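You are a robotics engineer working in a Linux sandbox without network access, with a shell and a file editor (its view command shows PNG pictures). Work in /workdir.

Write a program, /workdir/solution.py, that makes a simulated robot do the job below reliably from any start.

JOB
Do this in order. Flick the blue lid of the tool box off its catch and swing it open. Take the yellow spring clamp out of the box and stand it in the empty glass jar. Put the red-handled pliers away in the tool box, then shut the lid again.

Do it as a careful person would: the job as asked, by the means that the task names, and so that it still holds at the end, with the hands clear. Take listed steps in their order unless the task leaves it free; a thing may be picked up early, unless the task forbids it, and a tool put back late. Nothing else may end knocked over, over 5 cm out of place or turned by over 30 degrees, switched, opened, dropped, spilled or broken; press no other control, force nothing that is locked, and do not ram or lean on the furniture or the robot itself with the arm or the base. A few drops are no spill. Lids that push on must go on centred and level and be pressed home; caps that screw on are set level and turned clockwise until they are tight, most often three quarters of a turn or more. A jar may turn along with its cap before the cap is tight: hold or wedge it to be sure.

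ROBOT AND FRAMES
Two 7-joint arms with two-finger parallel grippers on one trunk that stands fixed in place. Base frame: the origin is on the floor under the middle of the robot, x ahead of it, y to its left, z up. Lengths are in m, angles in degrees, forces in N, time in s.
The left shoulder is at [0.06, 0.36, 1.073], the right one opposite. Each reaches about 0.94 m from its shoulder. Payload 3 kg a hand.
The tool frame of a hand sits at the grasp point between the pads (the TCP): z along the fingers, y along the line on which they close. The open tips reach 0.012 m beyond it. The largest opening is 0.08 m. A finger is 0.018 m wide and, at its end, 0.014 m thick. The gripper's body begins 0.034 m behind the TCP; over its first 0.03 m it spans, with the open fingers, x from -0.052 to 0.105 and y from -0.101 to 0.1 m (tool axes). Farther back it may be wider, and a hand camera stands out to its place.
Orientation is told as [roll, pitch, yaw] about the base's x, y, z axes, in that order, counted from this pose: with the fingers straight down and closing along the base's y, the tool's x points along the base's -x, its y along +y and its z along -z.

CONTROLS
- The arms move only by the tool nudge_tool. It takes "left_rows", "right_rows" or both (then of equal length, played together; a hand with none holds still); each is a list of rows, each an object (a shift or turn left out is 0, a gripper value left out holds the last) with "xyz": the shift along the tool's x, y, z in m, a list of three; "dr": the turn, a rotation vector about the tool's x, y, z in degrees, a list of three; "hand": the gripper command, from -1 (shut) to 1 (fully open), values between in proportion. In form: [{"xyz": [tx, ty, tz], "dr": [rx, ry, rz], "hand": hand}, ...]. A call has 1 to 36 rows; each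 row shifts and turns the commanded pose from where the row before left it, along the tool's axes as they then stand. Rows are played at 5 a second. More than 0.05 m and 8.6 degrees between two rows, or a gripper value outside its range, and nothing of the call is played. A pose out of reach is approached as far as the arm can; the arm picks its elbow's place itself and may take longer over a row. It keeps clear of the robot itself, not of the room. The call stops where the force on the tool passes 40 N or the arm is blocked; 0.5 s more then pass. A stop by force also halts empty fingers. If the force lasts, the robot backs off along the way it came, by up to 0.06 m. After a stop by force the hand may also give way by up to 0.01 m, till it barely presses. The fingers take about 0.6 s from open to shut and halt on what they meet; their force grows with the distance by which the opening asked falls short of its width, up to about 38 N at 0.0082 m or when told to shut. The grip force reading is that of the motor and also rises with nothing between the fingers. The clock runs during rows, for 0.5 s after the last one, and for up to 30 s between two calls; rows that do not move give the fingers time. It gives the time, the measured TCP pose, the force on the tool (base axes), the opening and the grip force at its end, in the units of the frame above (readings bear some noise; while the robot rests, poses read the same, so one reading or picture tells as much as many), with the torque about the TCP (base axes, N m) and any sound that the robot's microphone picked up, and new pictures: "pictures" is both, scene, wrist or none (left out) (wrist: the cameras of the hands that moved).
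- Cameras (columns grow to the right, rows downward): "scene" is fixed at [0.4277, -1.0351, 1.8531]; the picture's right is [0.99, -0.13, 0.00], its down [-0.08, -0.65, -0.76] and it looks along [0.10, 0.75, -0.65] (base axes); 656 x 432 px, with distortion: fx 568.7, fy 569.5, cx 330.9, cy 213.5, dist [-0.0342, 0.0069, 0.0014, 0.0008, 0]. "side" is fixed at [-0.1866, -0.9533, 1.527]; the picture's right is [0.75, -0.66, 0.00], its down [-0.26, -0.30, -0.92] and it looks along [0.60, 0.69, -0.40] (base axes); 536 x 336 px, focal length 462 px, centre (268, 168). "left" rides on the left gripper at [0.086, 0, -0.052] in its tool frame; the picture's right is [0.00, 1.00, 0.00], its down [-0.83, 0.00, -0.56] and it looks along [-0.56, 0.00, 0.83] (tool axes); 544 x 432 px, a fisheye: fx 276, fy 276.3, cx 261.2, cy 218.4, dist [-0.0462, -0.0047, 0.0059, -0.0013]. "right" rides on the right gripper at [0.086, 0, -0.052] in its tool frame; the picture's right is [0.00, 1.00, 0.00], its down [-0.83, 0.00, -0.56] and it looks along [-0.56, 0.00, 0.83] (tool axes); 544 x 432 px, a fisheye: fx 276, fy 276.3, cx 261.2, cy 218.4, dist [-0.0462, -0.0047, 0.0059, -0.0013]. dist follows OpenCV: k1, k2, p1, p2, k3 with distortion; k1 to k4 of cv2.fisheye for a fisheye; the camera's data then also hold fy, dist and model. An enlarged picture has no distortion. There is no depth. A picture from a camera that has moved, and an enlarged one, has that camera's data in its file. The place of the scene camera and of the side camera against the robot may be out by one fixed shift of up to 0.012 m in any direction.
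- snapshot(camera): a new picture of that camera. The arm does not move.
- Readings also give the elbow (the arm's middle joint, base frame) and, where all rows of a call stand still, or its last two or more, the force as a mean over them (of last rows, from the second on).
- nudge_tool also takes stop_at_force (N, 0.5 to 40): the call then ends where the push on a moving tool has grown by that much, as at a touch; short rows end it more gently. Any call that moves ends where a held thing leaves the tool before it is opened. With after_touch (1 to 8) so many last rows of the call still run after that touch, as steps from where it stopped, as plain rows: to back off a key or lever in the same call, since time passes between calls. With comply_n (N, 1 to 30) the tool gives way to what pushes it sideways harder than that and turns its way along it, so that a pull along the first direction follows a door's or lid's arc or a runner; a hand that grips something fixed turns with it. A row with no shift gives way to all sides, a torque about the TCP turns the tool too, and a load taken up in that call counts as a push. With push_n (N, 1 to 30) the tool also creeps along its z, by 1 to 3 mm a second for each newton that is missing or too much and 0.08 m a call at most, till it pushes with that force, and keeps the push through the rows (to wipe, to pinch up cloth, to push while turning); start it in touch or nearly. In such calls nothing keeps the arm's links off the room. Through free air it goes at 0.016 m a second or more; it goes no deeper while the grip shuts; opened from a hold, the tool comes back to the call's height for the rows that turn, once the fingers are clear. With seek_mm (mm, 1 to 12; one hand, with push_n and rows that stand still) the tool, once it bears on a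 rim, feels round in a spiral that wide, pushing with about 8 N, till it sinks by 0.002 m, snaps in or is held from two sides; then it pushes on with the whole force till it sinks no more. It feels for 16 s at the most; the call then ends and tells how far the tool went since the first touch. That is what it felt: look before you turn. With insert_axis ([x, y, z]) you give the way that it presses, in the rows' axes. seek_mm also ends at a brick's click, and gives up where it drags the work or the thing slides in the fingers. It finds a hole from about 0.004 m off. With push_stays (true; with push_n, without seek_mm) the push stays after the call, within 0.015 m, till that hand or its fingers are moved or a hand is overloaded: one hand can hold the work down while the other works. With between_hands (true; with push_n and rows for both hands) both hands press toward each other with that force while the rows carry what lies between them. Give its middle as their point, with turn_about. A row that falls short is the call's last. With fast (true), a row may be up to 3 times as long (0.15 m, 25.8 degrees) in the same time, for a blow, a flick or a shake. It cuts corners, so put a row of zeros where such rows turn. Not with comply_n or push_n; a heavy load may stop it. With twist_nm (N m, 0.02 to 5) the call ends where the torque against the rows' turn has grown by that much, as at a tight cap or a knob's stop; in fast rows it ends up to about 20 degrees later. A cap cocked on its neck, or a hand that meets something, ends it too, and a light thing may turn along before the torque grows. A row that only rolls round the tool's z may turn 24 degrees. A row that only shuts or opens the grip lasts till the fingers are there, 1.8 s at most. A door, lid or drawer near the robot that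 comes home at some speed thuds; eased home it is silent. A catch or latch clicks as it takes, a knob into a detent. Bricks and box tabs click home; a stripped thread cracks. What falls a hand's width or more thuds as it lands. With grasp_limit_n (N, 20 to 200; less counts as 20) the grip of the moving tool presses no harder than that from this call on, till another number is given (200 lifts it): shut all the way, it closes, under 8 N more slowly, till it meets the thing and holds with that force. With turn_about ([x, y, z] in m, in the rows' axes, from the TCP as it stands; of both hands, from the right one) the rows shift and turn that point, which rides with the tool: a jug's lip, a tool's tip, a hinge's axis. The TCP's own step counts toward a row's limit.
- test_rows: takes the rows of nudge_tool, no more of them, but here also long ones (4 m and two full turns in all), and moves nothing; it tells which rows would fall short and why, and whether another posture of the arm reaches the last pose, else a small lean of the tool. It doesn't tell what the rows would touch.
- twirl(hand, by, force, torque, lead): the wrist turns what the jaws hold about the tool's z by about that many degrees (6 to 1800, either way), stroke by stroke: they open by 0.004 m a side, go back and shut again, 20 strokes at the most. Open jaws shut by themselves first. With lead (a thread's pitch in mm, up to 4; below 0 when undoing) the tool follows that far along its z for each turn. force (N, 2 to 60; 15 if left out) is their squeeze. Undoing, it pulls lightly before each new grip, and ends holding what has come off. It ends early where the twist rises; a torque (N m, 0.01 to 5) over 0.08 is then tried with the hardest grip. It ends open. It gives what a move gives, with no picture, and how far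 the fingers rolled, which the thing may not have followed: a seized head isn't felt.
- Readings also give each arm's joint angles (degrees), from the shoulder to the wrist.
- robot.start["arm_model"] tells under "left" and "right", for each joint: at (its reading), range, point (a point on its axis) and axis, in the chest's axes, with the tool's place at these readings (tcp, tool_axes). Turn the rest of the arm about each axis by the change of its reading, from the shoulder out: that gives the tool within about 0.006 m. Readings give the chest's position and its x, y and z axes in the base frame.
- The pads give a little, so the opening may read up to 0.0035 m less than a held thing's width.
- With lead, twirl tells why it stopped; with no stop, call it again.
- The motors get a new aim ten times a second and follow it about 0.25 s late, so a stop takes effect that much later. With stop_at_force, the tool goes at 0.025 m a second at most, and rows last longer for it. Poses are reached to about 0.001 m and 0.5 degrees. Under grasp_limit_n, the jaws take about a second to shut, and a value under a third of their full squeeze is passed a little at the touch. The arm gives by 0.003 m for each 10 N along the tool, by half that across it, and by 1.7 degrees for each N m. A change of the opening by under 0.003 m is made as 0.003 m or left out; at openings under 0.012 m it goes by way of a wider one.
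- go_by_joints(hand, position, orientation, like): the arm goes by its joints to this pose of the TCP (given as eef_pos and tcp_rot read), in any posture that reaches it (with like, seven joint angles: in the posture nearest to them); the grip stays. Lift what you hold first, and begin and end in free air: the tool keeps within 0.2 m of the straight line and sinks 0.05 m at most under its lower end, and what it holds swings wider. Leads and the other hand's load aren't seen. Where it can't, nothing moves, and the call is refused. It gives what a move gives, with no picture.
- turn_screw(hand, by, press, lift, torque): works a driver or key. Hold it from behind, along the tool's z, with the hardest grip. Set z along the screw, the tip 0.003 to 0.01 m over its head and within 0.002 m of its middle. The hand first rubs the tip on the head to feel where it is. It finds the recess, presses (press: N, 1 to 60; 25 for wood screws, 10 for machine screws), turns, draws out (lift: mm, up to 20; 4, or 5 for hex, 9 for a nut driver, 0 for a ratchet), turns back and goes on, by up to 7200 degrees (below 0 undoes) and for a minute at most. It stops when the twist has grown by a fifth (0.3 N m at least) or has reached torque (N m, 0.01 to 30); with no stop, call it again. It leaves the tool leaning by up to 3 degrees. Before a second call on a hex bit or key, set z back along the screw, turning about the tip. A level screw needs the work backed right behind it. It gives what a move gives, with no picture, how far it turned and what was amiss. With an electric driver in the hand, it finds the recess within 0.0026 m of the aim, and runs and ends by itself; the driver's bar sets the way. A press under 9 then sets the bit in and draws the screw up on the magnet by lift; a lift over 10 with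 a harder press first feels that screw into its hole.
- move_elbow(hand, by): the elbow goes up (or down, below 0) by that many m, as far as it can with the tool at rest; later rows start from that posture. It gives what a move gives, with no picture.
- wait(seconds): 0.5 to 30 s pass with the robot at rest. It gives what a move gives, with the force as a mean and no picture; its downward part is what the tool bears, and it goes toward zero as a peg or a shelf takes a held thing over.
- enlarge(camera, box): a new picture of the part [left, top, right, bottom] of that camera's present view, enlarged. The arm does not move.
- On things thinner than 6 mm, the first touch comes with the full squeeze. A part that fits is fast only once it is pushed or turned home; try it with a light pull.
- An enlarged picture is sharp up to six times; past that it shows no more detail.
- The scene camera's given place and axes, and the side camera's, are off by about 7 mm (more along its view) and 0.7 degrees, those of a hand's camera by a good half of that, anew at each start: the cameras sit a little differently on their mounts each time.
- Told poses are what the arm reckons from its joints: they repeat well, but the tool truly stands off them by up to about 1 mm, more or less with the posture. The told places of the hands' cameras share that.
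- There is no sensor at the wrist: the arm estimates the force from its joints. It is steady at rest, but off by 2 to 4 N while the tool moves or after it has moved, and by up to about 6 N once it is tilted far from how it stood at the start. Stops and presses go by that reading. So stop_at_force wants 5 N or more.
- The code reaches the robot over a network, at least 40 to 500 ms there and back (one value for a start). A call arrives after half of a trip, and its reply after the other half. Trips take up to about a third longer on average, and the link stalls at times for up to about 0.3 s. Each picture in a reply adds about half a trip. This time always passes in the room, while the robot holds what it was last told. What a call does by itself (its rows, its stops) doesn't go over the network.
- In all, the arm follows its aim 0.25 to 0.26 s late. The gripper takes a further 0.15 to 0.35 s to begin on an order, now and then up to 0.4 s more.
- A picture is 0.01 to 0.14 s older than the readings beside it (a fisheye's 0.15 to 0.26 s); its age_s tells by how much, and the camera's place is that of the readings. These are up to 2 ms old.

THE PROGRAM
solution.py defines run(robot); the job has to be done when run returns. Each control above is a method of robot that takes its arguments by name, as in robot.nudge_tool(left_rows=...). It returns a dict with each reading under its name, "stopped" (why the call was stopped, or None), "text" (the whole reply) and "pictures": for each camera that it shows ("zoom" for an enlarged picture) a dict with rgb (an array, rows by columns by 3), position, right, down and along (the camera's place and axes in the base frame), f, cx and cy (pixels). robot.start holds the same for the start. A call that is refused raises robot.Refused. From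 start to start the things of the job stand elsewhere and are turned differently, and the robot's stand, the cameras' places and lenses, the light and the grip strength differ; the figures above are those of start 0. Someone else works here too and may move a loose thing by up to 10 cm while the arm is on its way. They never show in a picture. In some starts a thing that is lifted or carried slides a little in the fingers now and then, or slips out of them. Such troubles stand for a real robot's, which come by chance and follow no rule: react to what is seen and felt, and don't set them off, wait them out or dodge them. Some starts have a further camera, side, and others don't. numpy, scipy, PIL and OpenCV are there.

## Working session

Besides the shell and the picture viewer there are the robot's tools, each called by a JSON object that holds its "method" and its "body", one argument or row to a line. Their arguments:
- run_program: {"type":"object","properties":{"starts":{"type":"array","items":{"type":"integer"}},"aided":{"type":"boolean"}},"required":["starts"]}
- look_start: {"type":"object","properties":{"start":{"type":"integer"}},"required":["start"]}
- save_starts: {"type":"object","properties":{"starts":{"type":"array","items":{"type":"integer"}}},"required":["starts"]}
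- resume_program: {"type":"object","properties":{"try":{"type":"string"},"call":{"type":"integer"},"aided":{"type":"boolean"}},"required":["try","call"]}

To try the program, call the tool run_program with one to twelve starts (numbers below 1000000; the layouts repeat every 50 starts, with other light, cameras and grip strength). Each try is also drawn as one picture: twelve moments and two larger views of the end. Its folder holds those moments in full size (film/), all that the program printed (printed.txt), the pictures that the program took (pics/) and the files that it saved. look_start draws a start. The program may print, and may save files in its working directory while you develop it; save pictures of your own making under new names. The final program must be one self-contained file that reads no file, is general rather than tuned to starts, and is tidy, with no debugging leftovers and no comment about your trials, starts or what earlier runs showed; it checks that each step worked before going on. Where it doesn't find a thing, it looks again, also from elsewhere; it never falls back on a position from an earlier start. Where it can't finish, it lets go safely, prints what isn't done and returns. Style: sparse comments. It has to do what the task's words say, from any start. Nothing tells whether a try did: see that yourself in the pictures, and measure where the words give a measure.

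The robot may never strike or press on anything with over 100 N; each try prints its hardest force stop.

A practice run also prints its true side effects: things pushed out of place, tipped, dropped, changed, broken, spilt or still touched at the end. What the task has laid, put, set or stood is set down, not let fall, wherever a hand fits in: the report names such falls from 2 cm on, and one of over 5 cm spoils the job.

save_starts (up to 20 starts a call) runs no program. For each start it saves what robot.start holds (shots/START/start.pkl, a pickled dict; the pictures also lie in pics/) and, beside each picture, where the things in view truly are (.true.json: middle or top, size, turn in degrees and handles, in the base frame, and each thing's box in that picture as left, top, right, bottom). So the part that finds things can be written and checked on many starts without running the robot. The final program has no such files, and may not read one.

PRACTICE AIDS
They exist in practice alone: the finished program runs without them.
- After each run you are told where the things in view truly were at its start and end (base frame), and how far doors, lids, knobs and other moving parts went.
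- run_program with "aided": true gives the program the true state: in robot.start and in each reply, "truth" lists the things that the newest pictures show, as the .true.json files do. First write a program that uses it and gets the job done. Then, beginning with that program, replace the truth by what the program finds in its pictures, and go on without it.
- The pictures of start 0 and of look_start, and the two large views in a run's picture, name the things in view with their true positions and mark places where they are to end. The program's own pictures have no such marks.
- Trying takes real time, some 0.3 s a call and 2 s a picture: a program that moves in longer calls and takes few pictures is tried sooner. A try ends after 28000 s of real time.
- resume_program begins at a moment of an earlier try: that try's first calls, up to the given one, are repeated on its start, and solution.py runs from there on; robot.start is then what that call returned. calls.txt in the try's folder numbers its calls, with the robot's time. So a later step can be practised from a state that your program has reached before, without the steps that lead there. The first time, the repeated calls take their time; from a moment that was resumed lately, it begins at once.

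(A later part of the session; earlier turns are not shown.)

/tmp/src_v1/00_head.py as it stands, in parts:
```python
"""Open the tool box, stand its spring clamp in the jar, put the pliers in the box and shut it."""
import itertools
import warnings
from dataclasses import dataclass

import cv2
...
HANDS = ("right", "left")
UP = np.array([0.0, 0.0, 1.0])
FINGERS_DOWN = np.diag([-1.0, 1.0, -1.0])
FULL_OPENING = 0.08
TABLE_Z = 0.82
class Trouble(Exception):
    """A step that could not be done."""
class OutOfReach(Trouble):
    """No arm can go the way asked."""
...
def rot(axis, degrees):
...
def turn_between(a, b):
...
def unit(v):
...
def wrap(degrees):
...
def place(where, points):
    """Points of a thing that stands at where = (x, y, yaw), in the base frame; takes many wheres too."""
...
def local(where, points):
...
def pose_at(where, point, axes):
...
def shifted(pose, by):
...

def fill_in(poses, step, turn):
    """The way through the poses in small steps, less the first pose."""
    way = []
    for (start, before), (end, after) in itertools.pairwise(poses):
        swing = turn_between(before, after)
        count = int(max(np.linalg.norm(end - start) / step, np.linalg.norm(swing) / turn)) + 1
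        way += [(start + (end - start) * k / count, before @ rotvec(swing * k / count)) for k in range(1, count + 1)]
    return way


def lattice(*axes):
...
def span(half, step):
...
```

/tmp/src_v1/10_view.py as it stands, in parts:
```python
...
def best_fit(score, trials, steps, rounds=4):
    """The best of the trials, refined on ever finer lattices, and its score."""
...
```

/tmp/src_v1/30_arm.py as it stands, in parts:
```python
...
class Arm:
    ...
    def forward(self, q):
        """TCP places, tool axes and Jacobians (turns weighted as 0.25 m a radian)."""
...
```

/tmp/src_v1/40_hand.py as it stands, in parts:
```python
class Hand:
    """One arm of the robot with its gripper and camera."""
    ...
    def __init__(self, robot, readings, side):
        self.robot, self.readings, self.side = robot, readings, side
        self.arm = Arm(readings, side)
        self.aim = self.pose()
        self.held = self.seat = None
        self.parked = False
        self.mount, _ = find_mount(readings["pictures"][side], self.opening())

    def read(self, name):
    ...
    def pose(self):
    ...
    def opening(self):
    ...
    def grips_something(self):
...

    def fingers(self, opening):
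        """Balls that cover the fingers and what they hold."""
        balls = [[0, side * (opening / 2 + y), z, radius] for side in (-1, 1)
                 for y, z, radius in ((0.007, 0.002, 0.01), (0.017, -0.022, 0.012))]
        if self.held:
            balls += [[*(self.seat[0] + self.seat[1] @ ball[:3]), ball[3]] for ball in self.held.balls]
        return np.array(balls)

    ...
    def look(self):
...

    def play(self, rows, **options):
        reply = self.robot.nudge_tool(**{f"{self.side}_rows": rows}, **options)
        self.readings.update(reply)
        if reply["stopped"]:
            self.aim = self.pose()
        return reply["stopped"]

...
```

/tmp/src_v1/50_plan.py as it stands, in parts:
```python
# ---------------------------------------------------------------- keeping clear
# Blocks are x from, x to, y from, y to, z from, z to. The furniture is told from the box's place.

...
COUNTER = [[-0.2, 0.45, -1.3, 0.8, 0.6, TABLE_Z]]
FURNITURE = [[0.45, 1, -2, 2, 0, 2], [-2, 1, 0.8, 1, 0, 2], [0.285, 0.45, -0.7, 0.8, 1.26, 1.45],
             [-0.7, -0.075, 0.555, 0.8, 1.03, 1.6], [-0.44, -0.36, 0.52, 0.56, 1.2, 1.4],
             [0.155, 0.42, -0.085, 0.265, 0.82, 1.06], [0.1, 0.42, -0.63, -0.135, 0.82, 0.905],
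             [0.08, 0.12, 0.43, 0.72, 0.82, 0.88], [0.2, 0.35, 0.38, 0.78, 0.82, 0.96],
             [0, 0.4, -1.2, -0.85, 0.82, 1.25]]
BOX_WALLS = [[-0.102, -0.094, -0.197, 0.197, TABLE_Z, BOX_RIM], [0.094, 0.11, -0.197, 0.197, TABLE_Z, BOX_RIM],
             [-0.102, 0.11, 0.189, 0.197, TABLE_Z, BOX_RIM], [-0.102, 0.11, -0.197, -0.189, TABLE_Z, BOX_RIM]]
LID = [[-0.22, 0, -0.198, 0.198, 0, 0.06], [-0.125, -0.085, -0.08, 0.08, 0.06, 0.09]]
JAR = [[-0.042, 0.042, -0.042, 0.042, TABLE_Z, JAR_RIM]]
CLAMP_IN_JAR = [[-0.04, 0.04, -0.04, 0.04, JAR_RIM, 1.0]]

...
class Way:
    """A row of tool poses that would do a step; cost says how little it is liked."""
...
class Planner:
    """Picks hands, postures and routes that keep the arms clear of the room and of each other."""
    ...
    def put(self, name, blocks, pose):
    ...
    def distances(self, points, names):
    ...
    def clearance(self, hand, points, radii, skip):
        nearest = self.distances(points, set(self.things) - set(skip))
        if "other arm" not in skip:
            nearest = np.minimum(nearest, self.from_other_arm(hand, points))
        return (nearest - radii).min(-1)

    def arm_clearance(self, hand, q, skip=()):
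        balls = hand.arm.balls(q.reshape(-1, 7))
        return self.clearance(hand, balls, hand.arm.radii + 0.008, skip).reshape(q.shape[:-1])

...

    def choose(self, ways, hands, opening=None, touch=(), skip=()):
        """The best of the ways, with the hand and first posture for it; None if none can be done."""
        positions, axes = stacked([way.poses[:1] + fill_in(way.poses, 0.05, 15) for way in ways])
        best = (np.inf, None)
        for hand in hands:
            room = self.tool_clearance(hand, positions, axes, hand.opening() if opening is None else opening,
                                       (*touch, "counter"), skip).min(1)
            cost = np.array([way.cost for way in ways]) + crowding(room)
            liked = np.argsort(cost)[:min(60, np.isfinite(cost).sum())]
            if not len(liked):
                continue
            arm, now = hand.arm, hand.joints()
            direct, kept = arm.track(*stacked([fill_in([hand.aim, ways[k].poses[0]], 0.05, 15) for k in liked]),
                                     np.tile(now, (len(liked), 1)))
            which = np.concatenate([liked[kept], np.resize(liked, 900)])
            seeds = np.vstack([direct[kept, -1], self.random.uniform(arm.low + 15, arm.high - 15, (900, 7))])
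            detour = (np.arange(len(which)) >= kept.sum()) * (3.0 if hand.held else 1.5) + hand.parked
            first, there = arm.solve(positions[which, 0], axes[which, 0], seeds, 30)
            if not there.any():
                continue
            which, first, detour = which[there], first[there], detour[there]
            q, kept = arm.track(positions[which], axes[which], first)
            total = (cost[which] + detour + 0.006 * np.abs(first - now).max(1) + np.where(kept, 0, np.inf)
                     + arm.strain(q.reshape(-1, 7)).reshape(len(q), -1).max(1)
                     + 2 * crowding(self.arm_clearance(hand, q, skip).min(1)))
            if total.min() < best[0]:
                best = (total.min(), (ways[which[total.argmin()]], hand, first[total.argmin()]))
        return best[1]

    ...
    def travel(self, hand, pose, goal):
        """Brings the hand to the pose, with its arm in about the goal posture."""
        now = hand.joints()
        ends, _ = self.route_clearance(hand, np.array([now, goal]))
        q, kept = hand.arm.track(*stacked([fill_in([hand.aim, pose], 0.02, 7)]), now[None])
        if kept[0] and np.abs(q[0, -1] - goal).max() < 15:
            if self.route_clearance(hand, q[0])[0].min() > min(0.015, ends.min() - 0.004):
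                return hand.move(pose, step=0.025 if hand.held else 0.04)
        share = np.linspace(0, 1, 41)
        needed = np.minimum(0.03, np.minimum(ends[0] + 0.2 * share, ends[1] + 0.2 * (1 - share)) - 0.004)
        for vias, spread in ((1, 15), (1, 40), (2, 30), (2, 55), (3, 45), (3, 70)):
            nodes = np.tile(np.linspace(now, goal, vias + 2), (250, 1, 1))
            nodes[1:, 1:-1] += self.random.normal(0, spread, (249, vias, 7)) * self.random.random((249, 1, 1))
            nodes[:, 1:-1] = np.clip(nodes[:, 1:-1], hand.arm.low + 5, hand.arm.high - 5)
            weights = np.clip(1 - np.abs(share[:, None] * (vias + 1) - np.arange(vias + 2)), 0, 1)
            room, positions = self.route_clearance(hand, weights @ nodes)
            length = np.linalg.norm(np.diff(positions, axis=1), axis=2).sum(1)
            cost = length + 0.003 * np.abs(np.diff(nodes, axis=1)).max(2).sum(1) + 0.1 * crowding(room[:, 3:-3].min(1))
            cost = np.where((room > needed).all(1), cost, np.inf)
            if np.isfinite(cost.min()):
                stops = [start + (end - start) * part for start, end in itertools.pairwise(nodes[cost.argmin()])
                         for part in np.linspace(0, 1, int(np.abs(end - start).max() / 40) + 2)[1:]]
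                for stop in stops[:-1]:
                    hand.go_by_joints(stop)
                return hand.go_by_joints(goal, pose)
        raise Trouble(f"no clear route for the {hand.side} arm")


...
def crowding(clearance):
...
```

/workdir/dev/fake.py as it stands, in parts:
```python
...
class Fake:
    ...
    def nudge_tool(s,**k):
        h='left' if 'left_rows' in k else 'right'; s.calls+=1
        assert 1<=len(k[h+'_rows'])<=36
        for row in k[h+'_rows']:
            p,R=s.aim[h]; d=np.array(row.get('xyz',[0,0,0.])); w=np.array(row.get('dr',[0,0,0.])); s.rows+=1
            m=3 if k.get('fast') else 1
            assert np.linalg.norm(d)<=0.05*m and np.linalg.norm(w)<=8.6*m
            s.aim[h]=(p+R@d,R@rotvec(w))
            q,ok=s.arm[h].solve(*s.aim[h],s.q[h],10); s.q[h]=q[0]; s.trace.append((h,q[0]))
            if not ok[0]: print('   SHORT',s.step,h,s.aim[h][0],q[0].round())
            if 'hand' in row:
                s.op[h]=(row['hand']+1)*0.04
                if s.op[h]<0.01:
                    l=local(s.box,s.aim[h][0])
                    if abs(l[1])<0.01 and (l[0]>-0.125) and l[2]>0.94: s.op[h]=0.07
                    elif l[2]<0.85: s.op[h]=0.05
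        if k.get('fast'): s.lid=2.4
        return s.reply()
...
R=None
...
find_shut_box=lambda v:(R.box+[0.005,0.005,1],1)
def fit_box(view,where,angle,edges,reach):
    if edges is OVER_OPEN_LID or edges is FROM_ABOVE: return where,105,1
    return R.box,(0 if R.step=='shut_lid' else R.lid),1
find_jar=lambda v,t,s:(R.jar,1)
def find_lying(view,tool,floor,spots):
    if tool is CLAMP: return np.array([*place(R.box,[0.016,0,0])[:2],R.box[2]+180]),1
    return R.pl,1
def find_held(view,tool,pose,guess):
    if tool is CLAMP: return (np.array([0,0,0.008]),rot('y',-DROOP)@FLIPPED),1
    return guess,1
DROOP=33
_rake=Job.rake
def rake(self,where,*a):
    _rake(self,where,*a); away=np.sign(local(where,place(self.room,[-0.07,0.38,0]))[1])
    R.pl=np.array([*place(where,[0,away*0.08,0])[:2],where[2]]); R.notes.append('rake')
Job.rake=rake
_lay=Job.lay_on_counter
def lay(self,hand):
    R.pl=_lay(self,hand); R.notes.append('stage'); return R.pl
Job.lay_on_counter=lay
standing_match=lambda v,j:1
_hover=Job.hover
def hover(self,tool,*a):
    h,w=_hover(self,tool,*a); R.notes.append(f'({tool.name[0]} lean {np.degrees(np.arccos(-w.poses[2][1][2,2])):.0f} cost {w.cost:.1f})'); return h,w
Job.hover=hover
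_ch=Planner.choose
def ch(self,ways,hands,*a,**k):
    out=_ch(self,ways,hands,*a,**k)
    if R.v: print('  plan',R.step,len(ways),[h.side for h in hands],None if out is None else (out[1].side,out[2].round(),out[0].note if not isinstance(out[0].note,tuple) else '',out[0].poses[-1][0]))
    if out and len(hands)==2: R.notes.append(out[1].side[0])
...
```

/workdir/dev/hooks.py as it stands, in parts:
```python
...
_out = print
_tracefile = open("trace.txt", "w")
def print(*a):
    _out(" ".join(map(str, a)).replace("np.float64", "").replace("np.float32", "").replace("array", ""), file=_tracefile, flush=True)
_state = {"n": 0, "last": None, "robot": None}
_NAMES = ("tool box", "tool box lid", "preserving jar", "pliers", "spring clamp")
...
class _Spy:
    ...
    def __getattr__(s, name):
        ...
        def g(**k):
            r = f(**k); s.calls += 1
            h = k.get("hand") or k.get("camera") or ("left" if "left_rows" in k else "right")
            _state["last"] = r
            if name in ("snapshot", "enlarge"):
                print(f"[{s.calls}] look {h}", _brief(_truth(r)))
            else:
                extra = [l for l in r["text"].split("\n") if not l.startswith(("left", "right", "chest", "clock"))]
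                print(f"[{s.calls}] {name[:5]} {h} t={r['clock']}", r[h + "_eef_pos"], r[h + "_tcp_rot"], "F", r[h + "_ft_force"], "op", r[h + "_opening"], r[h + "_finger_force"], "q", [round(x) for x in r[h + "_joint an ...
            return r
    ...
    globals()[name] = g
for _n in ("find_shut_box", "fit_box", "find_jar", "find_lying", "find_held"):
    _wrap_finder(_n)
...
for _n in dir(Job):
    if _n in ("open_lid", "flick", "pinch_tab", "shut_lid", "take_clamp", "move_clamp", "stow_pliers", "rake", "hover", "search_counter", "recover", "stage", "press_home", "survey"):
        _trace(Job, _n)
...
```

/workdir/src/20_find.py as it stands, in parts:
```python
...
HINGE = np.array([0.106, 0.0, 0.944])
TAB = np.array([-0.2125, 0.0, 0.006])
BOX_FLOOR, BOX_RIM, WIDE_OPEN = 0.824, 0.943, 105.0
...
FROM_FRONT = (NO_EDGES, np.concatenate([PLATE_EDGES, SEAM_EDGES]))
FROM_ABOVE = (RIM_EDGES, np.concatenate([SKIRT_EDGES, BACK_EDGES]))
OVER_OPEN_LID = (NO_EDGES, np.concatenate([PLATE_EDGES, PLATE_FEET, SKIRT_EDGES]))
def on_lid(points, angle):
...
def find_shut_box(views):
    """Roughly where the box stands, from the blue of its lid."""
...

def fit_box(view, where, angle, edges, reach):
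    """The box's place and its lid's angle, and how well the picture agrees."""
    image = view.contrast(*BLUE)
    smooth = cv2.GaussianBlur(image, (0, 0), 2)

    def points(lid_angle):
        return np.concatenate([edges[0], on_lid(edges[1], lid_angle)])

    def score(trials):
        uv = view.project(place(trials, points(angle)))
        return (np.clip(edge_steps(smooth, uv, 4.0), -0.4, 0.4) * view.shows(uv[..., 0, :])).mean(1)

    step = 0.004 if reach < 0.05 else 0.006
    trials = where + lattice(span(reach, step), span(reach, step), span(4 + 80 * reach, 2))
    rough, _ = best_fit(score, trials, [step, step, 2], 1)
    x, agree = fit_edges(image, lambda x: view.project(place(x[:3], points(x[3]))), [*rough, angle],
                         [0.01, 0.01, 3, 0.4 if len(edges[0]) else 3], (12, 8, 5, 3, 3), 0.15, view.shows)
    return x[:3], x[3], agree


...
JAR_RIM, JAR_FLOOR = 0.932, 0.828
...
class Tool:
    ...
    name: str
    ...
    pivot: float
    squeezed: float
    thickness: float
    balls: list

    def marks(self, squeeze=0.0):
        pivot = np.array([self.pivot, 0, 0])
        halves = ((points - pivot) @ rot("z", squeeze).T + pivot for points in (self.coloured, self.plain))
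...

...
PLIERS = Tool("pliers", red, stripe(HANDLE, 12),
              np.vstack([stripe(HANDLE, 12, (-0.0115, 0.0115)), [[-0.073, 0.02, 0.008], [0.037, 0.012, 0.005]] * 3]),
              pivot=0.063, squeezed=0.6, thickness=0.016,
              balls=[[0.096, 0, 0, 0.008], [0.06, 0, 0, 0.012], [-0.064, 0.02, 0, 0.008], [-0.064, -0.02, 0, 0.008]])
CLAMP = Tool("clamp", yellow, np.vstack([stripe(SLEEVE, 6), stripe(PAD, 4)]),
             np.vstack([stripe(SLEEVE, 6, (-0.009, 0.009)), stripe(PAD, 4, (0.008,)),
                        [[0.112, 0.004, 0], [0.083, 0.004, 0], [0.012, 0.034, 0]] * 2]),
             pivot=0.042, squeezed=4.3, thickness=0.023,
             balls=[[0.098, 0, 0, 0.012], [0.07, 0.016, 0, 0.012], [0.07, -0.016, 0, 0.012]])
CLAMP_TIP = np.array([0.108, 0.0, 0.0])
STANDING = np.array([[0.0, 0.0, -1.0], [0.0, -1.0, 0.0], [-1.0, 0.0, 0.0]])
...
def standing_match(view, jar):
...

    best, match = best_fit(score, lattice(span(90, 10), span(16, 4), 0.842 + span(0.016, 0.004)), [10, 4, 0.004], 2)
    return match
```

```bash
cd /workdir && python - <<'EOF'
p='src/00_head.py'; s=open(p).read()
s=s.replace("import warnings\nfrom dataclasses","import warnings\nfrom contextlib import contextmanager, suppress\nfrom dataclasses")
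s=s.replace('''def fill_in(''','''def backed(pose, distance):
    return shifted(pose, -distance * pose[1][:, 2])


def apart(a, b):
    """How far two poses are from each other, with a degree counted as 2 mm."""
    return np.linalg.norm(a[0] - b[0]) + 0.002 * np.linalg.norm(turn_between(a[1], b[1]))


def fill_in(''')
open(p,'w').write(s)

p='src/20_find.py'; s=open(p).read()
s=s.replace('''    thickness: float
    balls: list
''','''    thickness: float
    closing: tuple
    width: float
    balls: list
''')
s=s.replace("squeezed=0.6, thickness=0.016,","squeezed=0.6, thickness=0.016, closing=(0.0,), width=0.0525,")
s=s.replace("squeezed=4.3, thickness=0.023,","squeezed=4.3, thickness=0.023, closing=(0.076, 0.0725, 0.069), width=0.068,")
s=s.replace('''    best, match = best_fit(score, lattice(span(90, 10), span(16, 4), 0.842 + span(0.016, 0.004)), [10, 4, 0.004], 2)
    return match''','''    return best_fit(score, lattice(span(90, 10), span(16, 4), 0.84 + span(0.016, 0.004)), [10, 4, 0.004], 2)[1]''')
open(p,'w').write(s)

p='src/40_hand.py'; s=open(p).read()
s=s.replace('''        self.parked = False
''','''        self.parked = False
        self.shut_lid_angle = 0.0
''')
s=s.replace('''    def fingers(self''','''    def heard(self, sound):
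        return sound in self.readings["text"]

    def fingers(self''')
a=s.index("    def play(self")
s=s[:a]+'''    def note(self, reply):
        self.readings.update(reply)
        if reply["stopped"]:
            self.aim = self.pose()
        return reply["stopped"]

    def play(self, rows, **options):
        return self.note(self.robot.nudge_tool(**{f"{self.side}_rows": rows}, **options))

    def follow(self, poses, step=0.03, turn=7.0, **options):
        """Moves through the poses; gives why the arm stopped short, or None."""
        while poses:
            way = fill_in([self.aim, *poses], step, turn)
            part = way[:36]
            rows = [{"xyz": (before.T @ (end - start)).tolist(), "dr": turn_between(before, after).tolist()}
                    for (start, before), (end, after) in itertools.pairwise([self.aim, *part])]
            self.aim = part[-1]
            stopped = self.play(rows, **options)
            # A springy thing that gives in the fingers can be reported as lost.
            if stopped and not ("left the tool" in stopped and self.grips_something()):
                return stopped
            poses = way[np.argmin([apart(pose, self.aim) for pose in part]) + 1 if stopped else 36:]
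        return None

    def check(self, stopped):
        if self.held and not self.grips_something():
            lost, self.held = self.held, None
            raise Trouble(f"the {lost.name} slipped out of the fingers")
        if stopped:
            raise Trouble(f"the {self.side} arm {stopped}")

    def move(self, *poses, step=0.03, turn=7.0):
        """Moves through free air and makes sure of the last pose."""
        for _ in range(3):
            self.check(self.follow(poses, step, turn))
            if apart(self.pose(), poses[-1]) < 0.0035:
                return
            self.aim, poses = self.pose(), poses[-1:]
        if apart(self.pose(), poses[-1]) > 0.01:
            raise Trouble(f"the {self.side} arm fell short of its aim")

    def feel(self, pose, force):
        """Goes toward the pose till it meets something; gives the distance that is left."""
        self.follow([pose], step=0.005, stop_at_force=force)
        return np.linalg.norm(self.pose()[0] - pose[0])

    @contextmanager
    def leaving_by(self, *poses):
        """Makes sure that the hand comes out of a tight place, whatever happens in it."""
        try:
            yield
        except Trouble:
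            self.follow(poses, step=0.015)
            raise
        self.move(*poses, step=0.015)

    def grip(self, *openings):
        rows = [{"hand": opening / 0.04 - 1} for opening in openings]
        if self.play(rows + rows[-1:]):
            self.play(rows[-1:] * 2)
        return self.opening()

    def set_opening(self, opening):
        if abs(self.opening() - opening) > 0.002:
            self.grip(opening)

    def release(self, opening):
        self.held = None
        self.grip(*np.linspace(self.opening(), min(opening, FULL_OPENING), 5)[1:])

    def go_by_joints(self, q, pose=None):
        self.aim = pose or tuple(part[0] for part in self.arm.forward(q)[:2])
        angles = Rotation.from_matrix(self.aim[1] @ FINGERS_DOWN).as_euler("xyz", degrees=True)
        try:
            reply = self.robot.go_by_joints(hand=self.side, position=self.aim[0].tolist(),
                                            orientation=angles.tolist(), like=q.tolist())
        except self.robot.Refused as refusal:
            self.aim = self.pose()
            raise Trouble(str(refusal)) from None
        self.check(self.note(reply))


'''
open(p,'w').write(s)

p='src/50_plan.py'; s=open(p).read()
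s=s.replace("hand.arm.radii + 0.008","hand.arm.radii + 0.004")
s=s.replace("def choose(self, ways, hands, opening=None, touch=(), skip=()):","def choose(self, ways, hands, opening=None, touch=(), skip=(), margin=0.0):")
s=s.replace("+ crowding(room)\n","+ crowding(room - margin)\n")
s=s.replace('''            cost = np.where((room > needed)''','''            if hand.held:
                cost += 10 * self.distances(positions * [1, 1, 0] + TABLE_Z * UP, ("counter",)).max(1)
            cost = np.where((room > needed)''')
s=s.replace("CLAMP_IN_JAR = ","JAR_UNSEEN = [[-0.19, 0.1, -0.72, -0.22, TABLE_Z, JAR_RIM]]\nCLAMP_IN_JAR = ")
open(p,'w').write(s)
EOF
cat > src/60_job.py <<'EOF'
# ---------------------------------------------------------------- the job

FACING = np.array([[0.0, 0.0, 1.0], [0.0, -1.0, 0.0], [1.0, 0.0, 0.0]])
FLIPPED = np.diag([1.0, -1.0, -1.0])
AJAR, HALF_OPEN = 2.2, 60.0
LID_ROOM = -0.014
AT_LID = {"touch": ("box",), "skip": ("lid",)}
# The hand's pitch with the lid shut and with it open, and how little each pair is liked.
PITCHES = {(shut, wide): abs(shut) / 10 + abs(wide - 47) / 25 for shut in (0, -15, -28) for wide in (16, 31, 47, 63)}
# Lifted by its handles, the clamp sags to about this angle.
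CLAMP_SAG = 25.0
JAR_STATIONS = (-0.38, -0.52, -0.26, 0.38, 0.52)
CLAMP_STATIONS = (0.0, -0.36, -0.52, -0.24, 0.36)
PLIERS_STATIONS = (0.36, 0.0, 0.5, 0.26, -0.36)


def hand_pose(thing, seat):
    """The hand's pose that brings a thing, seated so in it, to the pose given."""
    axes = thing[1] @ seat[1].T
    return thing[0] - axes @ seat[0], axes


def spots_on(where, xs, ys):
    return place(where, lattice(np.arange(*xs, 0.004), np.arange(*ys, 0.004), [0]))[:, :2]


def at_height(spots, z):
    return np.pad(spots, ((0, 0), (0, 1)), constant_values=z)


class Job:
    def __init__(self, robot):
        self.robot = robot
        readings = dict(robot.start)
        self.hands = [Hand(robot, readings, side) for side in HANDS]
        self.planner = Planner(self.hands)
        self.room = self.box = self.home = self.jar = None
        self.lid = 0.0
        self.clamp_taken = self.pliers_laid = False

    # -- moving about

    def holder(self):
        return next((hand for hand in self.hands if hand.held), None)

    def choose(self, ways, hands, **options):
        chosen = self.planner.choose(ways, hands, **options)
        if chosen is None:
            raise OutOfReach("no arm can get there without touching something")
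        return chosen

    def best_hand(self, ways, skip=(), **options):
        return self.choose(ways, self.hands, skip=(*skip, "other arm"), **options)[1]

    def reach(self, ways, hand=None, **options):
        """Brings a hand to the start of the best of the ways, with the other arm out of the way."""
        hand = hand or self.holder() or self.best_hand(ways, **options)
        for other in self.hands:
            if other is not hand:
                self.park(other)
        way, _, posture = self.choose(ways, [hand], **options)
        hand.parked = False
        self.planner.travel(hand, way.poses[0], posture)
        if "opening" in options:
            hand.set_opening(options["opening"])
        return hand, way

    def park(self, hand):
        if hand.parked:
            return
        side = 1 if hand.side == "left" else -1
        ways = [Way([(spot, rot("z", yaw) @ FINGERS_DOWN)], -8 * np.linalg.norm(spot[:2] - self.box[:2]))
                for spot in lattice([0.3, 0.36, 0.42], side * np.array([0.2, 0.3, 0.4]), [1.17, 1.27])
                for yaw in (-45, 0, 45)]
        way, _, posture = self.choose(ways, [hand])
        self.planner.travel(hand, way.poses[0], posture)
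        hand.parked = True

    # -- looking

    def note_room(self, where):
        self.room = np.array(where)
        for name, blocks in (("counter", COUNTER), ("furniture", FURNITURE)):
            self.planner.put(name, blocks, pose_at(where, np.zeros(3), np.eye(3)))

    def note_box(self, where, lid):
        self.box, self.lid = np.array(where), lid
        self.planner.put("box", BOX_WALLS, pose_at(where, np.zeros(3), np.eye(3)))
        self.planner.put("lid", LID, pose_at(where, HINGE, rot("y", lid)))

    def note_jar(self, spot, blocks=JAR):
        self.jar = spot
        self.planner.put("jar", blocks, pose_at([*spot, self.room[2]], np.zeros(3), np.eye(3)))

    def counter_spots(self):
        spots = spots_on(self.room, (-0.19, 0.14), (-0.76, 0.76))
        return spots[(np.abs(local(self.box, at_height(spots, 0))[:, :2]) > [0.108, 0.2]).any(1)]

    def see_box(self, hand, *looks):
        """Takes the box's place from a new picture; each look is a set of edges with a lid angle."""
        view = hand.look()
        for (edges, lid), reach in itertools.product(looks, (0.028, 0.11)):
            where, angle, agree = fit_box(view, self.box, lid, edges, reach)
            if agree > 0.35:
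                self.note_box(where, angle)
                return view
        raise Trouble("the tool box does not look as it should")

    def see_jar(self, view):
        spots = self.counter_spots()
        spots = spots[self.planner.distances(at_height(spots, 0.85), ("box", "furniture")) > 0.03]
        if self.jar is not None:
            spots = spots[np.linalg.norm(spots - self.jar, axis=1) < 0.16]
        spot, match = find_jar(view, spots, 0.004)
        return spot if match > 0.05 else None

    def see_tool(self, view, tool, floor):
        spots = spots_on(self.box, (-0.095, 0.095), (-0.19, 0.19)) if floor == BOX_FLOOR else self.counter_spots()
        where, match = find_lying(view, tool, floor, spots)
        return where if match > 0.55 else None

    def see_held(self, hand):
        view = hand.look()
        seat, match = find_held(view, hand.held, hand.pose(), hand.seat)
        if match < 0.35:
            name = hand.held.name
            self.lay_on_counter(hand)
            raise Trouble(f"the {name} sat askew in the fingers")
        hand.seat = seat
        return view

    def look_into_box(self, hand=None):
        ways = [Way([pose_at(self.box, [-0.005, 0, z], rot("y", -lean) @ FINGERS_DOWN)], lean / 20 + 10 * abs(z - 1.06))
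                for z in (1.04, 1.06, 1.09) for lean in (0, 15)]
        hand, _ = self.reach(ways, hand)
        return self.see_box(hand, (FROM_ABOVE, WIDE_OPEN))

    def look_at_counter(self, y):
        """A picture from above this station along the counter, or None if no hand gets there."""
        ways = [Way([pose_at(self.room, [x, y, 1.12], rot("z", yaw) @ rot("y", -lean) @ FINGERS_DOWN)],
                    abs(yaw) / 60 + lean / 30) for x in (-0.12, -0.06) for yaw in span(90, 45) for lean in (0, 20, 40)]
        try:
            return self.reach(ways)[0].look()
        except OutOfReach:
            return None

    def locate_jar(self):
        self.jar = None
        self.planner.put("jar", JAR_UNSEEN, pose_at(self.room, np.zeros(3), np.eye(3)))
        for view in filter(None, map(self.look_at_counter, JAR_STATIONS)):
            spot = self.see_jar(view)
            if spot is not None:
                return self.note_jar(spot)
        raise Trouble("the jar cannot be found")

    def locate(self, tool, stations, hand=None):
        """Where the tool lies, and on which floor; station 0 is over the box."""
        for y in stations:
            view = self.look_at_counter(y) if y else self.look_into_box(hand)
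            for floor in (TABLE_Z,) if y else (BOX_FLOOR, TABLE_Z):
                where = view and self.see_tool(view, tool, floor)
                if where is not None:
                    return where, floor
        raise Trouble(f"the {tool.name} cannot be found")

    def survey(self):
        for turn in (0, 35, -70, 35):
            for hand in self.hands if turn else ():
                hand.move((hand.aim[0], rot("z", turn) @ hand.aim[1]))
            views = [hand.look() for hand in self.hands]
            where, match = find_shut_box(views)
            if match > 0.3:
                break
        else:
            raise Trouble("the tool box is not in sight")
        self.note_room(where)
        self.note_box(where, 0.0)
        spot = self.see_jar(views[0])
        self.locate_jar() if spot is None else self.note_jar(spot)

    # -- the lid

    def facing(self, x, z, pitch=0.0):
        return pose_at(self.box, [x, 0, z], rot("y", pitch) @ FACING)

    def front_pose(self):
        return self.facing(-0.19, 0.965)

    def flick_poses(self):
        return [self.facing(-0.135, 0.885), self.facing(-0.114, 0.885), self.facing(-0.112, 0.975)]

    def tab_pose(self, angle, pitches, off=0.0, where=None):
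        """The pose that pinches the tab by its ends with the lid at this angle, or stands so far off it."""
        axes = rot("y", pitches[0] + (pitches[1] - pitches[0]) * angle / WIDE_OPEN) @ FACING
        point = on_lid(TAB - [off, 0, 0], angle) - axes @ [-0.0055, 0, 0.008]
        return pose_at(self.box if where is None else where, point, axes)

    def over_lid_pose(self, pitches):
        return shifted(self.tab_pose(WIDE_OPEN, pitches, 0.025), rot("z", self.box[2]) @ [-0.055, 0, 0])

    def swing_poses(self, start, end, pitches, low_place, high_place):
        """The tab's arc; the box is slid from one place to the other while the lid is low."""
        return [self.tab_pose(angle, pitches, where=low_place + (high_place - low_place) * np.clip((angle - 3) / 9, 0, 1))
                for angle in np.linspace(start, end, 36)]

    def roomy_place(self):
        """Where the box has to stand for its lid to open without meeting what is behind it."""
        pull = min(0.0, LID_ROOM - local(self.room, [*self.box[:2], 0])[0])
        return np.append(place(self.box, [pull, 0, 0])[:2], self.box[2])

    def home_place(self):
        return self.box + np.append(np.clip(self.home[:2] - self.box[:2], -0.03, 0.03), 0)

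    def opening_poses(self, pitches):
        return self.swing_poses(AJAR, WIDE_OPEN - 1, pitches, self.box, self.roomy_place())

    def closing_poses(self, pitches):
        return self.swing_poses(self.lid, 3, pitches, self.home_place(), self.box)

    def see_front(self, hand):
        self.see_box(hand, (FROM_FRONT, 1.0), (FROM_ABOVE, WIDE_OPEN))

    def latched(self, hand):
        return self.lid < hand.shut_lid_angle + AJAR / 2

    def face_box(self, to_open=False):
        """Looks at the catch from in front; if to open it, from a posture that will do for flick and swing."""
        for _ in range(3):
            before, ways = self.box, [Way([self.front_pose()])]
            if to_open:
                flick = [self.front_pose(), *self.flick_poses()]
                ways = [Way(flick + self.opening_poses(pitches), cost) for pitches, cost in PITCHES.items()] + [Way(flick, 8.0)]
            hand, _ = self.reach(ways, opening=0.0, **AT_LID)
            self.see_front(hand)
            if np.linalg.norm(self.box[:2] - before[:2]) < 0.03:
                break
        return hand

    def flick(self, hand, stroke):
        before, under, above = self.flick_poses()
        hand.move(before, step=0.02)
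        hand.move(under, step=0.005)
        with hand.leaving_by(self.facing(-0.146, 0.93), self.front_pose()):
            rise = under[1].T @ (above[0] - under[0])
            count = round(np.linalg.norm(rise) / stroke)
            hand.aim = above
            hand.play([{"xyz": (rise / count).tolist()}] * count, fast=True)
            hand.follow([self.facing(-0.1145, 0.958), self.facing(-0.116, 0.93)], step=0.005, stop_at_force=15)
        self.see_front(hand)

    @contextmanager
    def pinching_tab(self, hand, angle, pitches):
        hand.move(self.tab_pose(angle, pitches, 0.025))
        try:
            hand.feel(self.tab_pose(angle, pitches), 10)
            if not 0.066 < hand.grip(0.0) < 0.074:
                raise Trouble("the fingers missed the lid's tab")
            yield
        finally:
            hand.grip(FULL_OPENING)
            hand.follow([shifted(hand.aim, 0.025 * unit(hand.aim[0] - place(self.box, HINGE)))], step=0.01)

    def raise_lid(self):
        ways = [Way([self.tab_pose(AJAR, pitches, 0.045), *self.opening_poses(pitches), self.over_lid_pose(pitches)], cost, pitches)
                for pitches, cost in PITCHES.items()]
        hand, way = self.reach(ways, opening=FULL_OPENING, **AT_LID)
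        self.see_box(hand, (FROM_FRONT, AJAR))
        with self.pinching_tab(hand, AJAR, way.note):
            hand.check(hand.follow(self.opening_poses(way.note), step=0.02))
            self.note_box(self.roomy_place(), WIDE_OPEN)
        hand.move(self.over_lid_pose(way.note))
        self.see_box(hand, (OVER_OPEN_LID, WIDE_OPEN))

    def open_lid(self):
        self.note_box(self.box, 0.0)
        hand = self.face_box(to_open=True)
        if self.home is None:
            self.home = self.box
            self.lid = hand.shut_lid_angle = np.clip(self.lid, -0.6, 0.6)
            if np.linalg.norm(self.box[:2] - self.room[:2]) < 0.03:
                self.note_room(self.box)
        for stroke in (0.045, 0.09, 0.09):
            if self.latched(hand):
                self.flick(hand, stroke)
        if self.latched(hand):
            raise Trouble("the lid stays on its catch")
        if self.lid < HALF_OPEN:
            self.raise_lid()

    def lower_lid(self):
        ways = [Way([self.over_lid_pose(pitches), *self.closing_poses(pitches)], cost, pitches) for pitches, cost in PITCHES.items()]
        hand, way = self.reach(ways, opening=FULL_OPENING, **AT_LID)
        self.see_box(hand, (OVER_OPEN_LID, WIDE_OPEN))
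        with self.pinching_tab(hand, self.lid, way.note):
            hand.check(hand.follow(self.closing_poses(way.note), step=0.02))
            self.note_box(self.home_place(), AJAR)
            for angle in (1.5, 0.5, -0.5, -1.3, -2.1):
                if hand.heard("click") or hand.follow([self.tab_pose(angle, way.note)], step=0.002):
                    break
            hand.follow([self.tab_pose(0.5, way.note)], step=0.002)

    def press_lid(self):
        ways = [Way([self.facing(-0.07, z, pitch) for z in (1.06, 0.99)], (90 - pitch) / 30) for pitch in (45, 60, 75, 90)]
        hand, way = self.reach(ways, opening=0.0, touch=("lid",))
        with hand.leaving_by(way.poses[0]):
            hand.follow(way.poses[1:], step=0.003, stop_at_force=35)

    def shut_lid(self):
        try:
            self.lower_lid() if self.lid > HALF_OPEN else self.press_lid()
        finally:
            self.note_box(self.box, AJAR)
            hand = self.face_box()
        if not self.latched(hand):
            raise Trouble("the lid has not latched")

    # -- taking and leaving things

    def grasp_ways(self, tool, where, floor):
        sides, skews = ((0,), (0,)) if tool is CLAMP else ((0, 180), (0, -10, 10))
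        ways = []
        for side, skew, lean, more in itertools.product(sides, skews, span(20, 5), (0, 15)):
            flat = rot("z", where[2] + skew)
            axes, raised = (flat @ rot("y", a) @ rot("z", side) @ FLIPPED for a in (lean, lean + np.copysign(more, lean)))
            lowest = 0.012 * np.cos(np.radians(lean)) + 0.009 * abs(np.sin(np.radians(lean)))
            grasp = np.array([*where[:2], floor + max(lowest + 0.002, tool.thickness / 2 + 0.0045)]), axes
            hanging = flat @ rot("y", CLAMP_SAG if tool is CLAMP else 0)
            seat = axes.T @ UP * (floor + tool.thickness / 2 - grasp[0][2]), axes.T @ hanging
            # The clamp's handles flare: the fingers come down where it is narrower and slide back.
            landing = shifted(grasp, flat[:, 0] * (0.007 if tool is CLAMP else 0.0))
            ways.append(Way([backed((grasp[0], raised), 0.14), shifted(grasp, 0.05 * UP), landing, grasp],
                            (abs(lean) + abs(skew) + more / 3) / 6, seat))
        return ways

    def hook_ways(self, where):
        """Ways to draw a tool toward free room, with the fingers set in line between its handles."""
        free = place(self.room, [-0.06, 0.38 * np.sign(local(self.room, [*where[:2], 0])[1]), 0])
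        away = np.sign(local(where, free)[1])
        ways = []
        for lean, side in itertools.product((0, 12, 24), (90, -90)):
            axes = rot("x", -away * lean) @ rot("z", side) @ FLIPPED
            start, end = (pose_at(where, [-0.03, away * y, TABLE_Z + 0.016], axes) for y in (0, 0.075))
            ways.append(Way([backed(start, 0.14), backed(start, 0.05), start, end, backed(end, 0.14)], lean / 8))
        return ways

    def hover(self, tool, where, floor, ways_to, hand, opening):
        """Comes down over the tool in two stages, following it if it has been moved."""
        for _ in range(4):
            chosen, way = self.reach(ways_to(where), hand, opening=opening)
            for stage in (0, 1):
                if stage:
                    chosen.move(way.poses[1])
                before, where = where, self.see_tool(chosen.look(), tool, floor)
                if where is None or np.linalg.norm(where[:2] - before[:2]) > 0.008 or abs(wrap(where[2] - before[2])) > 5:
                    break
                way.poses = [pose_at(where, local(before, p), rot("z", -before[2]) @ axes) for p, axes in way.poses]
            else:
                return chosen, way
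            chosen.move(way.poses[0])
            if where is None:
                raise Trouble(f"the {tool.name} went out of sight")
        raise Trouble(f"the {tool.name} would not stay put")

    def take(self, tool, where, floor, hand):
        hand, way = self.hover(tool, where, floor, lambda seen: self.grasp_ways(tool, seen, floor), hand, FULL_OPENING)
        top, low, landing, grasp = way.poses
        with hand.leaving_by(low, top):
            hand.move(shifted(landing, 0.028 * UP), step=0.015)
            if hand.feel(landing, 12) > 0.005:
                raise Trouble(f"the fingers landed on the {tool.name}")
            if tool is CLAMP:
                hand.follow([grasp], step=0.003)
            hand.grip(*tool.closing)
            if not hand.grips_something() or abs(hand.opening() - tool.width) > 0.007:
                hand.grip(FULL_OPENING)
                raise Trouble(f"the fingers missed the {tool.name}")
            hand.held, hand.seat = tool, way.note
        self.see_held(hand)
        return hand

    def draw_aside(self, tool, where):
        hand, way = self.hover(tool, where, TABLE_Z, self.hook_ways, None, 0.02)
        start, end = way.poses[2:4]
        hand.move(backed(start, 0.025), step=0.015)
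        if hand.feel(start, 10) < 0.005:
            hand.follow([end], step=0.005, stop_at_force=15)
        hand.move(backed(hand.aim, 0.14))

    def pick_up(self, tool, stations, hand=None):
        """Finds the tool and takes it, first making room round it if need be; None if it is stuck in the box."""
        for _ in range(4):
            where, floor = self.locate(tool, stations, hand)
            if tool is PLIERS and floor == BOX_FLOOR and self.pliers_laid:
                return None
            try:
                return self.take(tool, where, floor, hand)
            except OutOfReach:
                if floor == BOX_FLOOR:
                    return None
                self.draw_aside(tool, where)
                y = local(self.room, [*where[:2], 0])[1]
                stations = sorted(stations, key=lambda station: abs(station - y))
        raise Trouble(f"no hand fits round the {tool.name}")

    def lay_down(self, hand, way):
        top, down = way.poses
        with hand.leaving_by(top):
            left = hand.feel(shifted(down, -0.003 * UP), 9)
            hand.check(None)
            if left > 0.02:
                raise Trouble(f"the {hand.held.name} met something on the way down")
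            hand.release(hand.opening() + 0.016)

    def lay_on_counter(self, hand):
        ways = []
        for x, y, yaw in lattice([-0.08, -0.04], [-0.46, -0.36, 0.36, 0.42], np.arange(0, 360, 30)):
            where = np.array([*place(self.room, [x, y, 0])[:2], self.room[2] + yaw])
            down = hand_pose(pose_at(where, (TABLE_Z + hand.held.thickness / 2) * UP, np.eye(3)), hand.seat)
            by_jar = self.jar is not None and np.linalg.norm(self.jar - where[:2]) < 0.17
            by_pliers = hand.held is CLAMP and y > 0
            ways.append(Way([shifted(down, 0.14 * UP), down], 20 * (by_jar or by_pliers) + 10 * np.linalg.norm(down[0] - hand.aim[0])))
        self.lay_down(*self.reach(ways, hand))

    # -- the clamp

    def over_jar(self, seat, heading, tip_z):
        axes = rot("z", heading) @ STANDING
        return hand_pose((np.array([*self.jar, tip_z]) - axes @ CLAMP_TIP, axes), seat)

    def jar_ways(self, seat):
        ways = []
        for heading, side in itertools.product(self.room[2] + span(120, 15), (-1, 1)):
            watch = pose_at([*self.jar, heading], [-0.02, 0.075 * side, 1.1], rot("y", -25) @ FINGERS_DOWN)
            down = [self.over_jar(seat, heading, z) for z in (JAR_RIM + 0.02, JAR_FLOOR + 0.008)]
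            ways.append(Way([watch, *down, shifted(down[1], rot("z", heading) @ [-0.05, 0, 0])], 0, heading))
        return ways

    def clamp_stands(self):
        ways = [Way([pose_at([*self.jar, heading], [-0.07, 0, 1.03], rot("y", -55) @ FINGERS_DOWN)])
                for heading in self.room[2] + span(60, 15)]
        return standing_match(self.reach(ways)[0].look(), self.jar) > 0.2

    def take_clamp(self):
        hand = self.best_hand(self.jar_ways((np.zeros(3), rot("y", -CLAMP_SAG) @ FLIPPED)), skip=("jar",))
        if self.pick_up(CLAMP, CLAMP_STATIONS, hand) is None:
            raise Trouble("no hand fits round the clamp")
        self.clamp_taken = True
        hand.move(shifted(hand.aim, (1.08 - hand.aim[0][2]) * UP), step=0.02)
        return hand

    def aim_at_jar(self, hand):
        """Hangs the clamp just over the jar's mouth; gives the hand's heading."""
        for _ in range(6):
            heading = self.reach(self.jar_ways(hand.seat), hand, skip=("jar",))[1].note
            before, spot = self.jar, self.see_jar(self.see_held(hand))
            if spot is None:
                self.locate_jar()
                continue
            self.note_jar(spot)
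            if np.linalg.norm(spot - before) > 0.02:
                continue
            for height in (0.025, 0.006):
                hand.move(self.over_jar(hand.seat, heading, JAR_RIM + height), step=0.02, turn=5)
                view = self.see_held(hand)
            spot, match = find_jar(view, self.jar + lattice(span(0.016, 0.002), span(0.016, 0.002)), 0.002)
            if match > 0.025 and np.linalg.norm(spot - self.jar) < 0.008:
                return heading
            hand.move(shifted(hand.aim, 0.04 * UP))
        raise Trouble("the jar would not stay put")

    def stand_clamp(self, hand, heading):
        above, through, deep = (self.over_jar(hand.seat, heading, z) for z in (JAR_RIM + 0.02, 0.86, JAR_FLOOR + 0.012))
        left = hand.feel(through, 8)
        hand.check(None)
        if left > 0.008:
            hand.move(above, step=0.01)
            raise Trouble("the clamp does not go into the jar")
        # Its handles are wider than the mouth: squeezed, and taken higher a second time, they let it down to the floor.
        hand.grip(0.0)
        hand.feel(deep, 8)
        hand.release(FULL_OPENING)
        with hand.leaving_by(shifted(deep, rot("z", heading) @ [-0.055, 0, 0.014])):
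            hand.follow([shifted(deep, 0.018 * UP)], step=0.006)
            hand.grip(0.0)
            hand.feel(shifted(deep, 0.002 * UP), 7)
            hand.release(FULL_OPENING)
        self.note_jar(self.jar, JAR + CLAMP_IN_JAR)
        with hand.leaving_by(shifted(hand.aim, 0.12 * UP)):
            if standing_match(hand.look(), self.jar) < 0.2:
                raise Trouble("the clamp does not stand in the jar")

    def move_clamp(self):
        if self.jar is None:
            self.locate_jar()
        hand = self.holder()
        if hand is None and self.clamp_taken and self.clamp_stands():
            return self.note_jar(self.jar, JAR + CLAMP_IN_JAR)
        hand = hand or self.take_clamp()
        self.stand_clamp(hand, self.aim_at_jar(hand))

    # -- the pliers

    def stowing_ways(self, seat):
        """The hand fits the box only when turned well across it."""
        ways = []
        for turn, half, x in itertools.product((-50, -42, -34, 34, 42, 50), (0, 180), span(0.028, 0.004)):
            down = hand_pose(pose_at(self.box, [x, 0, BOX_FLOOR + PLIERS.thickness / 2], rot("z", turn + half)), seat)
            ways.append(Way([shifted(down, 0.19 * UP), down]))
        return ways

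    def aim_at_box(self, hand):
        """Brings the pliers over their place in the box; None if the hand won't fit as they sit in it."""
        self.look_into_box(hand)
        for _ in range(3):
            try:
                way = self.reach(self.stowing_ways(hand.seat), hand, margin=0.005)[1]
            except OutOfReach:
                break
            before = hand.seat
            self.see_held(hand)
            if apart(before, hand.seat) < 0.016:
                return way
        return None

    def stow_pliers(self):
        for _ in range(3):
            hand = self.holder() or self.pick_up(PLIERS, PLIERS_STATIONS)
            if hand is None:
                return
            way = self.aim_at_box(hand)
            if way is None:
                self.lay_on_counter(hand)
                continue
            self.lay_down(hand, way)
            self.pliers_laid = True
            if self.see_tool(hand.look(), PLIERS, BOX_FLOOR) is not None:
                return
        raise Trouble("the pliers cannot be brought into the box")

    # -- ending

    def let_go(self):
        hand = self.holder()
        with suppress(Trouble):
            if hand:
                self.lay_on_counter(hand)
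        if hand and hand.held:
            hand.feel(shifted(hand.aim, (TABLE_Z + 0.012 - hand.aim[0][2]) * UP), 8)
            hand.release(FULL_OPENING)
            hand.follow([backed(hand.aim, 0.12)], step=0.015, stop_at_force=15)

    def stand_clear(self):
        for hand in self.hands if self.box is not None else ():
            with suppress(Trouble):
                self.park(hand)


def attempt(name, step):
    for _ in range(6):
        try:
            step()
            return True
        except Trouble as trouble:
            print(f"Trying to {name}: {trouble}.")
    return False


def run(robot):
    job = Job(robot)
    steps = [("find the tool box and the jar", job.survey), ("open the lid", job.open_lid),
             ("stand the clamp in the jar", job.move_clamp), ("put the pliers in the box", job.stow_pliers),
             ("shut the lid", job.shut_lid)]
    while steps and attempt(*steps[0]):
        steps.pop(0)
    job.let_go()
    job.stand_clear()
    print("Not done: " + ", ".join(name for name, _ in steps) + "." if steps else "Done.")
EOF
python - <<'EOF'
p='/workdir/dev/fake.py'; s=open(p).read()
a=s.index("def fit_box"); b=s.index("_ch=Planner.choose")
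s=s[:a]+'''def fit_box(view,where,angle,edges,reach):
    if edges is OVER_OPEN_LID or edges is FROM_ABOVE: return where,105,1
    return R.box,(0 if R.step=='shut_lid' else R.lid),1
find_jar=lambda v,t,s:(R.jar,1)
def find_lying(view,tool,floor,spots):
    if tool is CLAMP: return np.array([*place(R.box,[0.016,0,0])[:2],R.box[2]+180]),1
    return R.pl,1
find_held=lambda view,tool,pose,guess:(guess,1)
_aside=Job.draw_aside
def aside(self,tool,where):
    _aside(self,tool,where); away=np.sign(local(where,place(self.room,[-0.06,0.38,0]))[1])
    R.pl=np.array([*place(where,[0,away*0.07,0])[:2],where[2]]); R.notes.append('HOOK')
Job.draw_aside=aside
_lay=Job.lay_down
def lay(self,hand,way):
    seat=hand.seat; _lay(self,hand,way); p,A=way.poses[1]; x=(A@seat[1])[:,0]
    if np.abs(local(self.box,p)[1])>0.2:
        R.pl=np.array([*(p+A@seat[0])[:2],np.degrees(np.arctan2(x[1],x[0]))]); R.notes.append('STAGE')
Job.lay_down=lay
standing_match=lambda v,j:1
_hover=Job.hover
def hover(self,tool,*a):
    h,w=_hover(self,tool,*a); R.notes.append(f'({tool.name[0]} lean {np.degrees(np.arccos(-w.poses[2][1][2,2])):.0f} cost {w.cost:.1f})'); return h,w
Job.hover=hover
_pt=Job.pinching_tab
def pt(self,hand,angle,pitches):
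    R.notes.append(str(pitches).replace(' ','')); return _pt(self,hand,angle,pitches)
Job.pinching_tab=pt
'''+s[b:]
s=s.replace("elif l[2]<0.85: s.op[h]=0.05","elif l[2]<0.85: s.op[h]=0.0525\n                    elif l[2]<1.0 and np.linalg.norm(s.aim[h][0][:2]-s.jar)<0.02: s.op[h]=0.054")
open(p,'w').write(s)
p='/workdir/dev/hooks.py'; s=open(p).read()
s=s.replace('''("open_lid", "flick", "pinch_tab", "shut_lid", "take_clamp", "move_clamp", "stow_pliers", "rake", "hover", "search_counter", "recover", "stage", "press_home", "survey")''','''("open_lid", "flick", "raise_lid", "lower_lid", "press_lid", "shut_lid", "take_clamp", "move_clamp", "aim_at_jar", "stand_clamp", "clamp_stands", "stow_pliers", "aim_at_box", "draw_aside", "hover", "locate", "locate_jar", "lay_on_counter", "lay_down", "survey", "let_go")''')
s=s.replace('''"find_lying", "find_held"):''','''"find_lying", "find_held", "standing_match"):''')
s=s.replace('''def print(*a):
''','''def print(*a):
    if str(a[0]).startswith(("Trying", "Not done", "Done")): _out(f"[{_state.get('calls')}]", *a)
''')
s=s.replace("r = f(**k); s.calls += 1","r = f(**k); s.calls += 1; _state['calls'] = s.calls")
open(p,'w').write(s)
EOF
time python dev/fake.py 0 43 45
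```

```text
0 ok calls 71 rows 530 surve:0 l l (0,47) open_:0 r (c lean 0 cost 0.0) move_:0 l l (p lean 0 cost 0.0) stow_:0 l (0,47) l shut_:0 14 s
43 FAIL stow_pliers no arm can get there without touching something calls 50 rows 268 surve:0 l r (-15,47) open_:9 r (c lean 0 cost 0.0) move_:4 r 9 s
45 ok calls 82 rows 580 surve:0 l l (0,47) open_:0 r (c lean 0 cost 0.0) move_:0 l l (p lean 12 cost 1.5) HOOK l l (p lean 0 cost 0.0) stow_:3 r (0,47) r shut_:0 15 s
real	0m38.669s
user	0m37.552s
sys	0m0.951s
```

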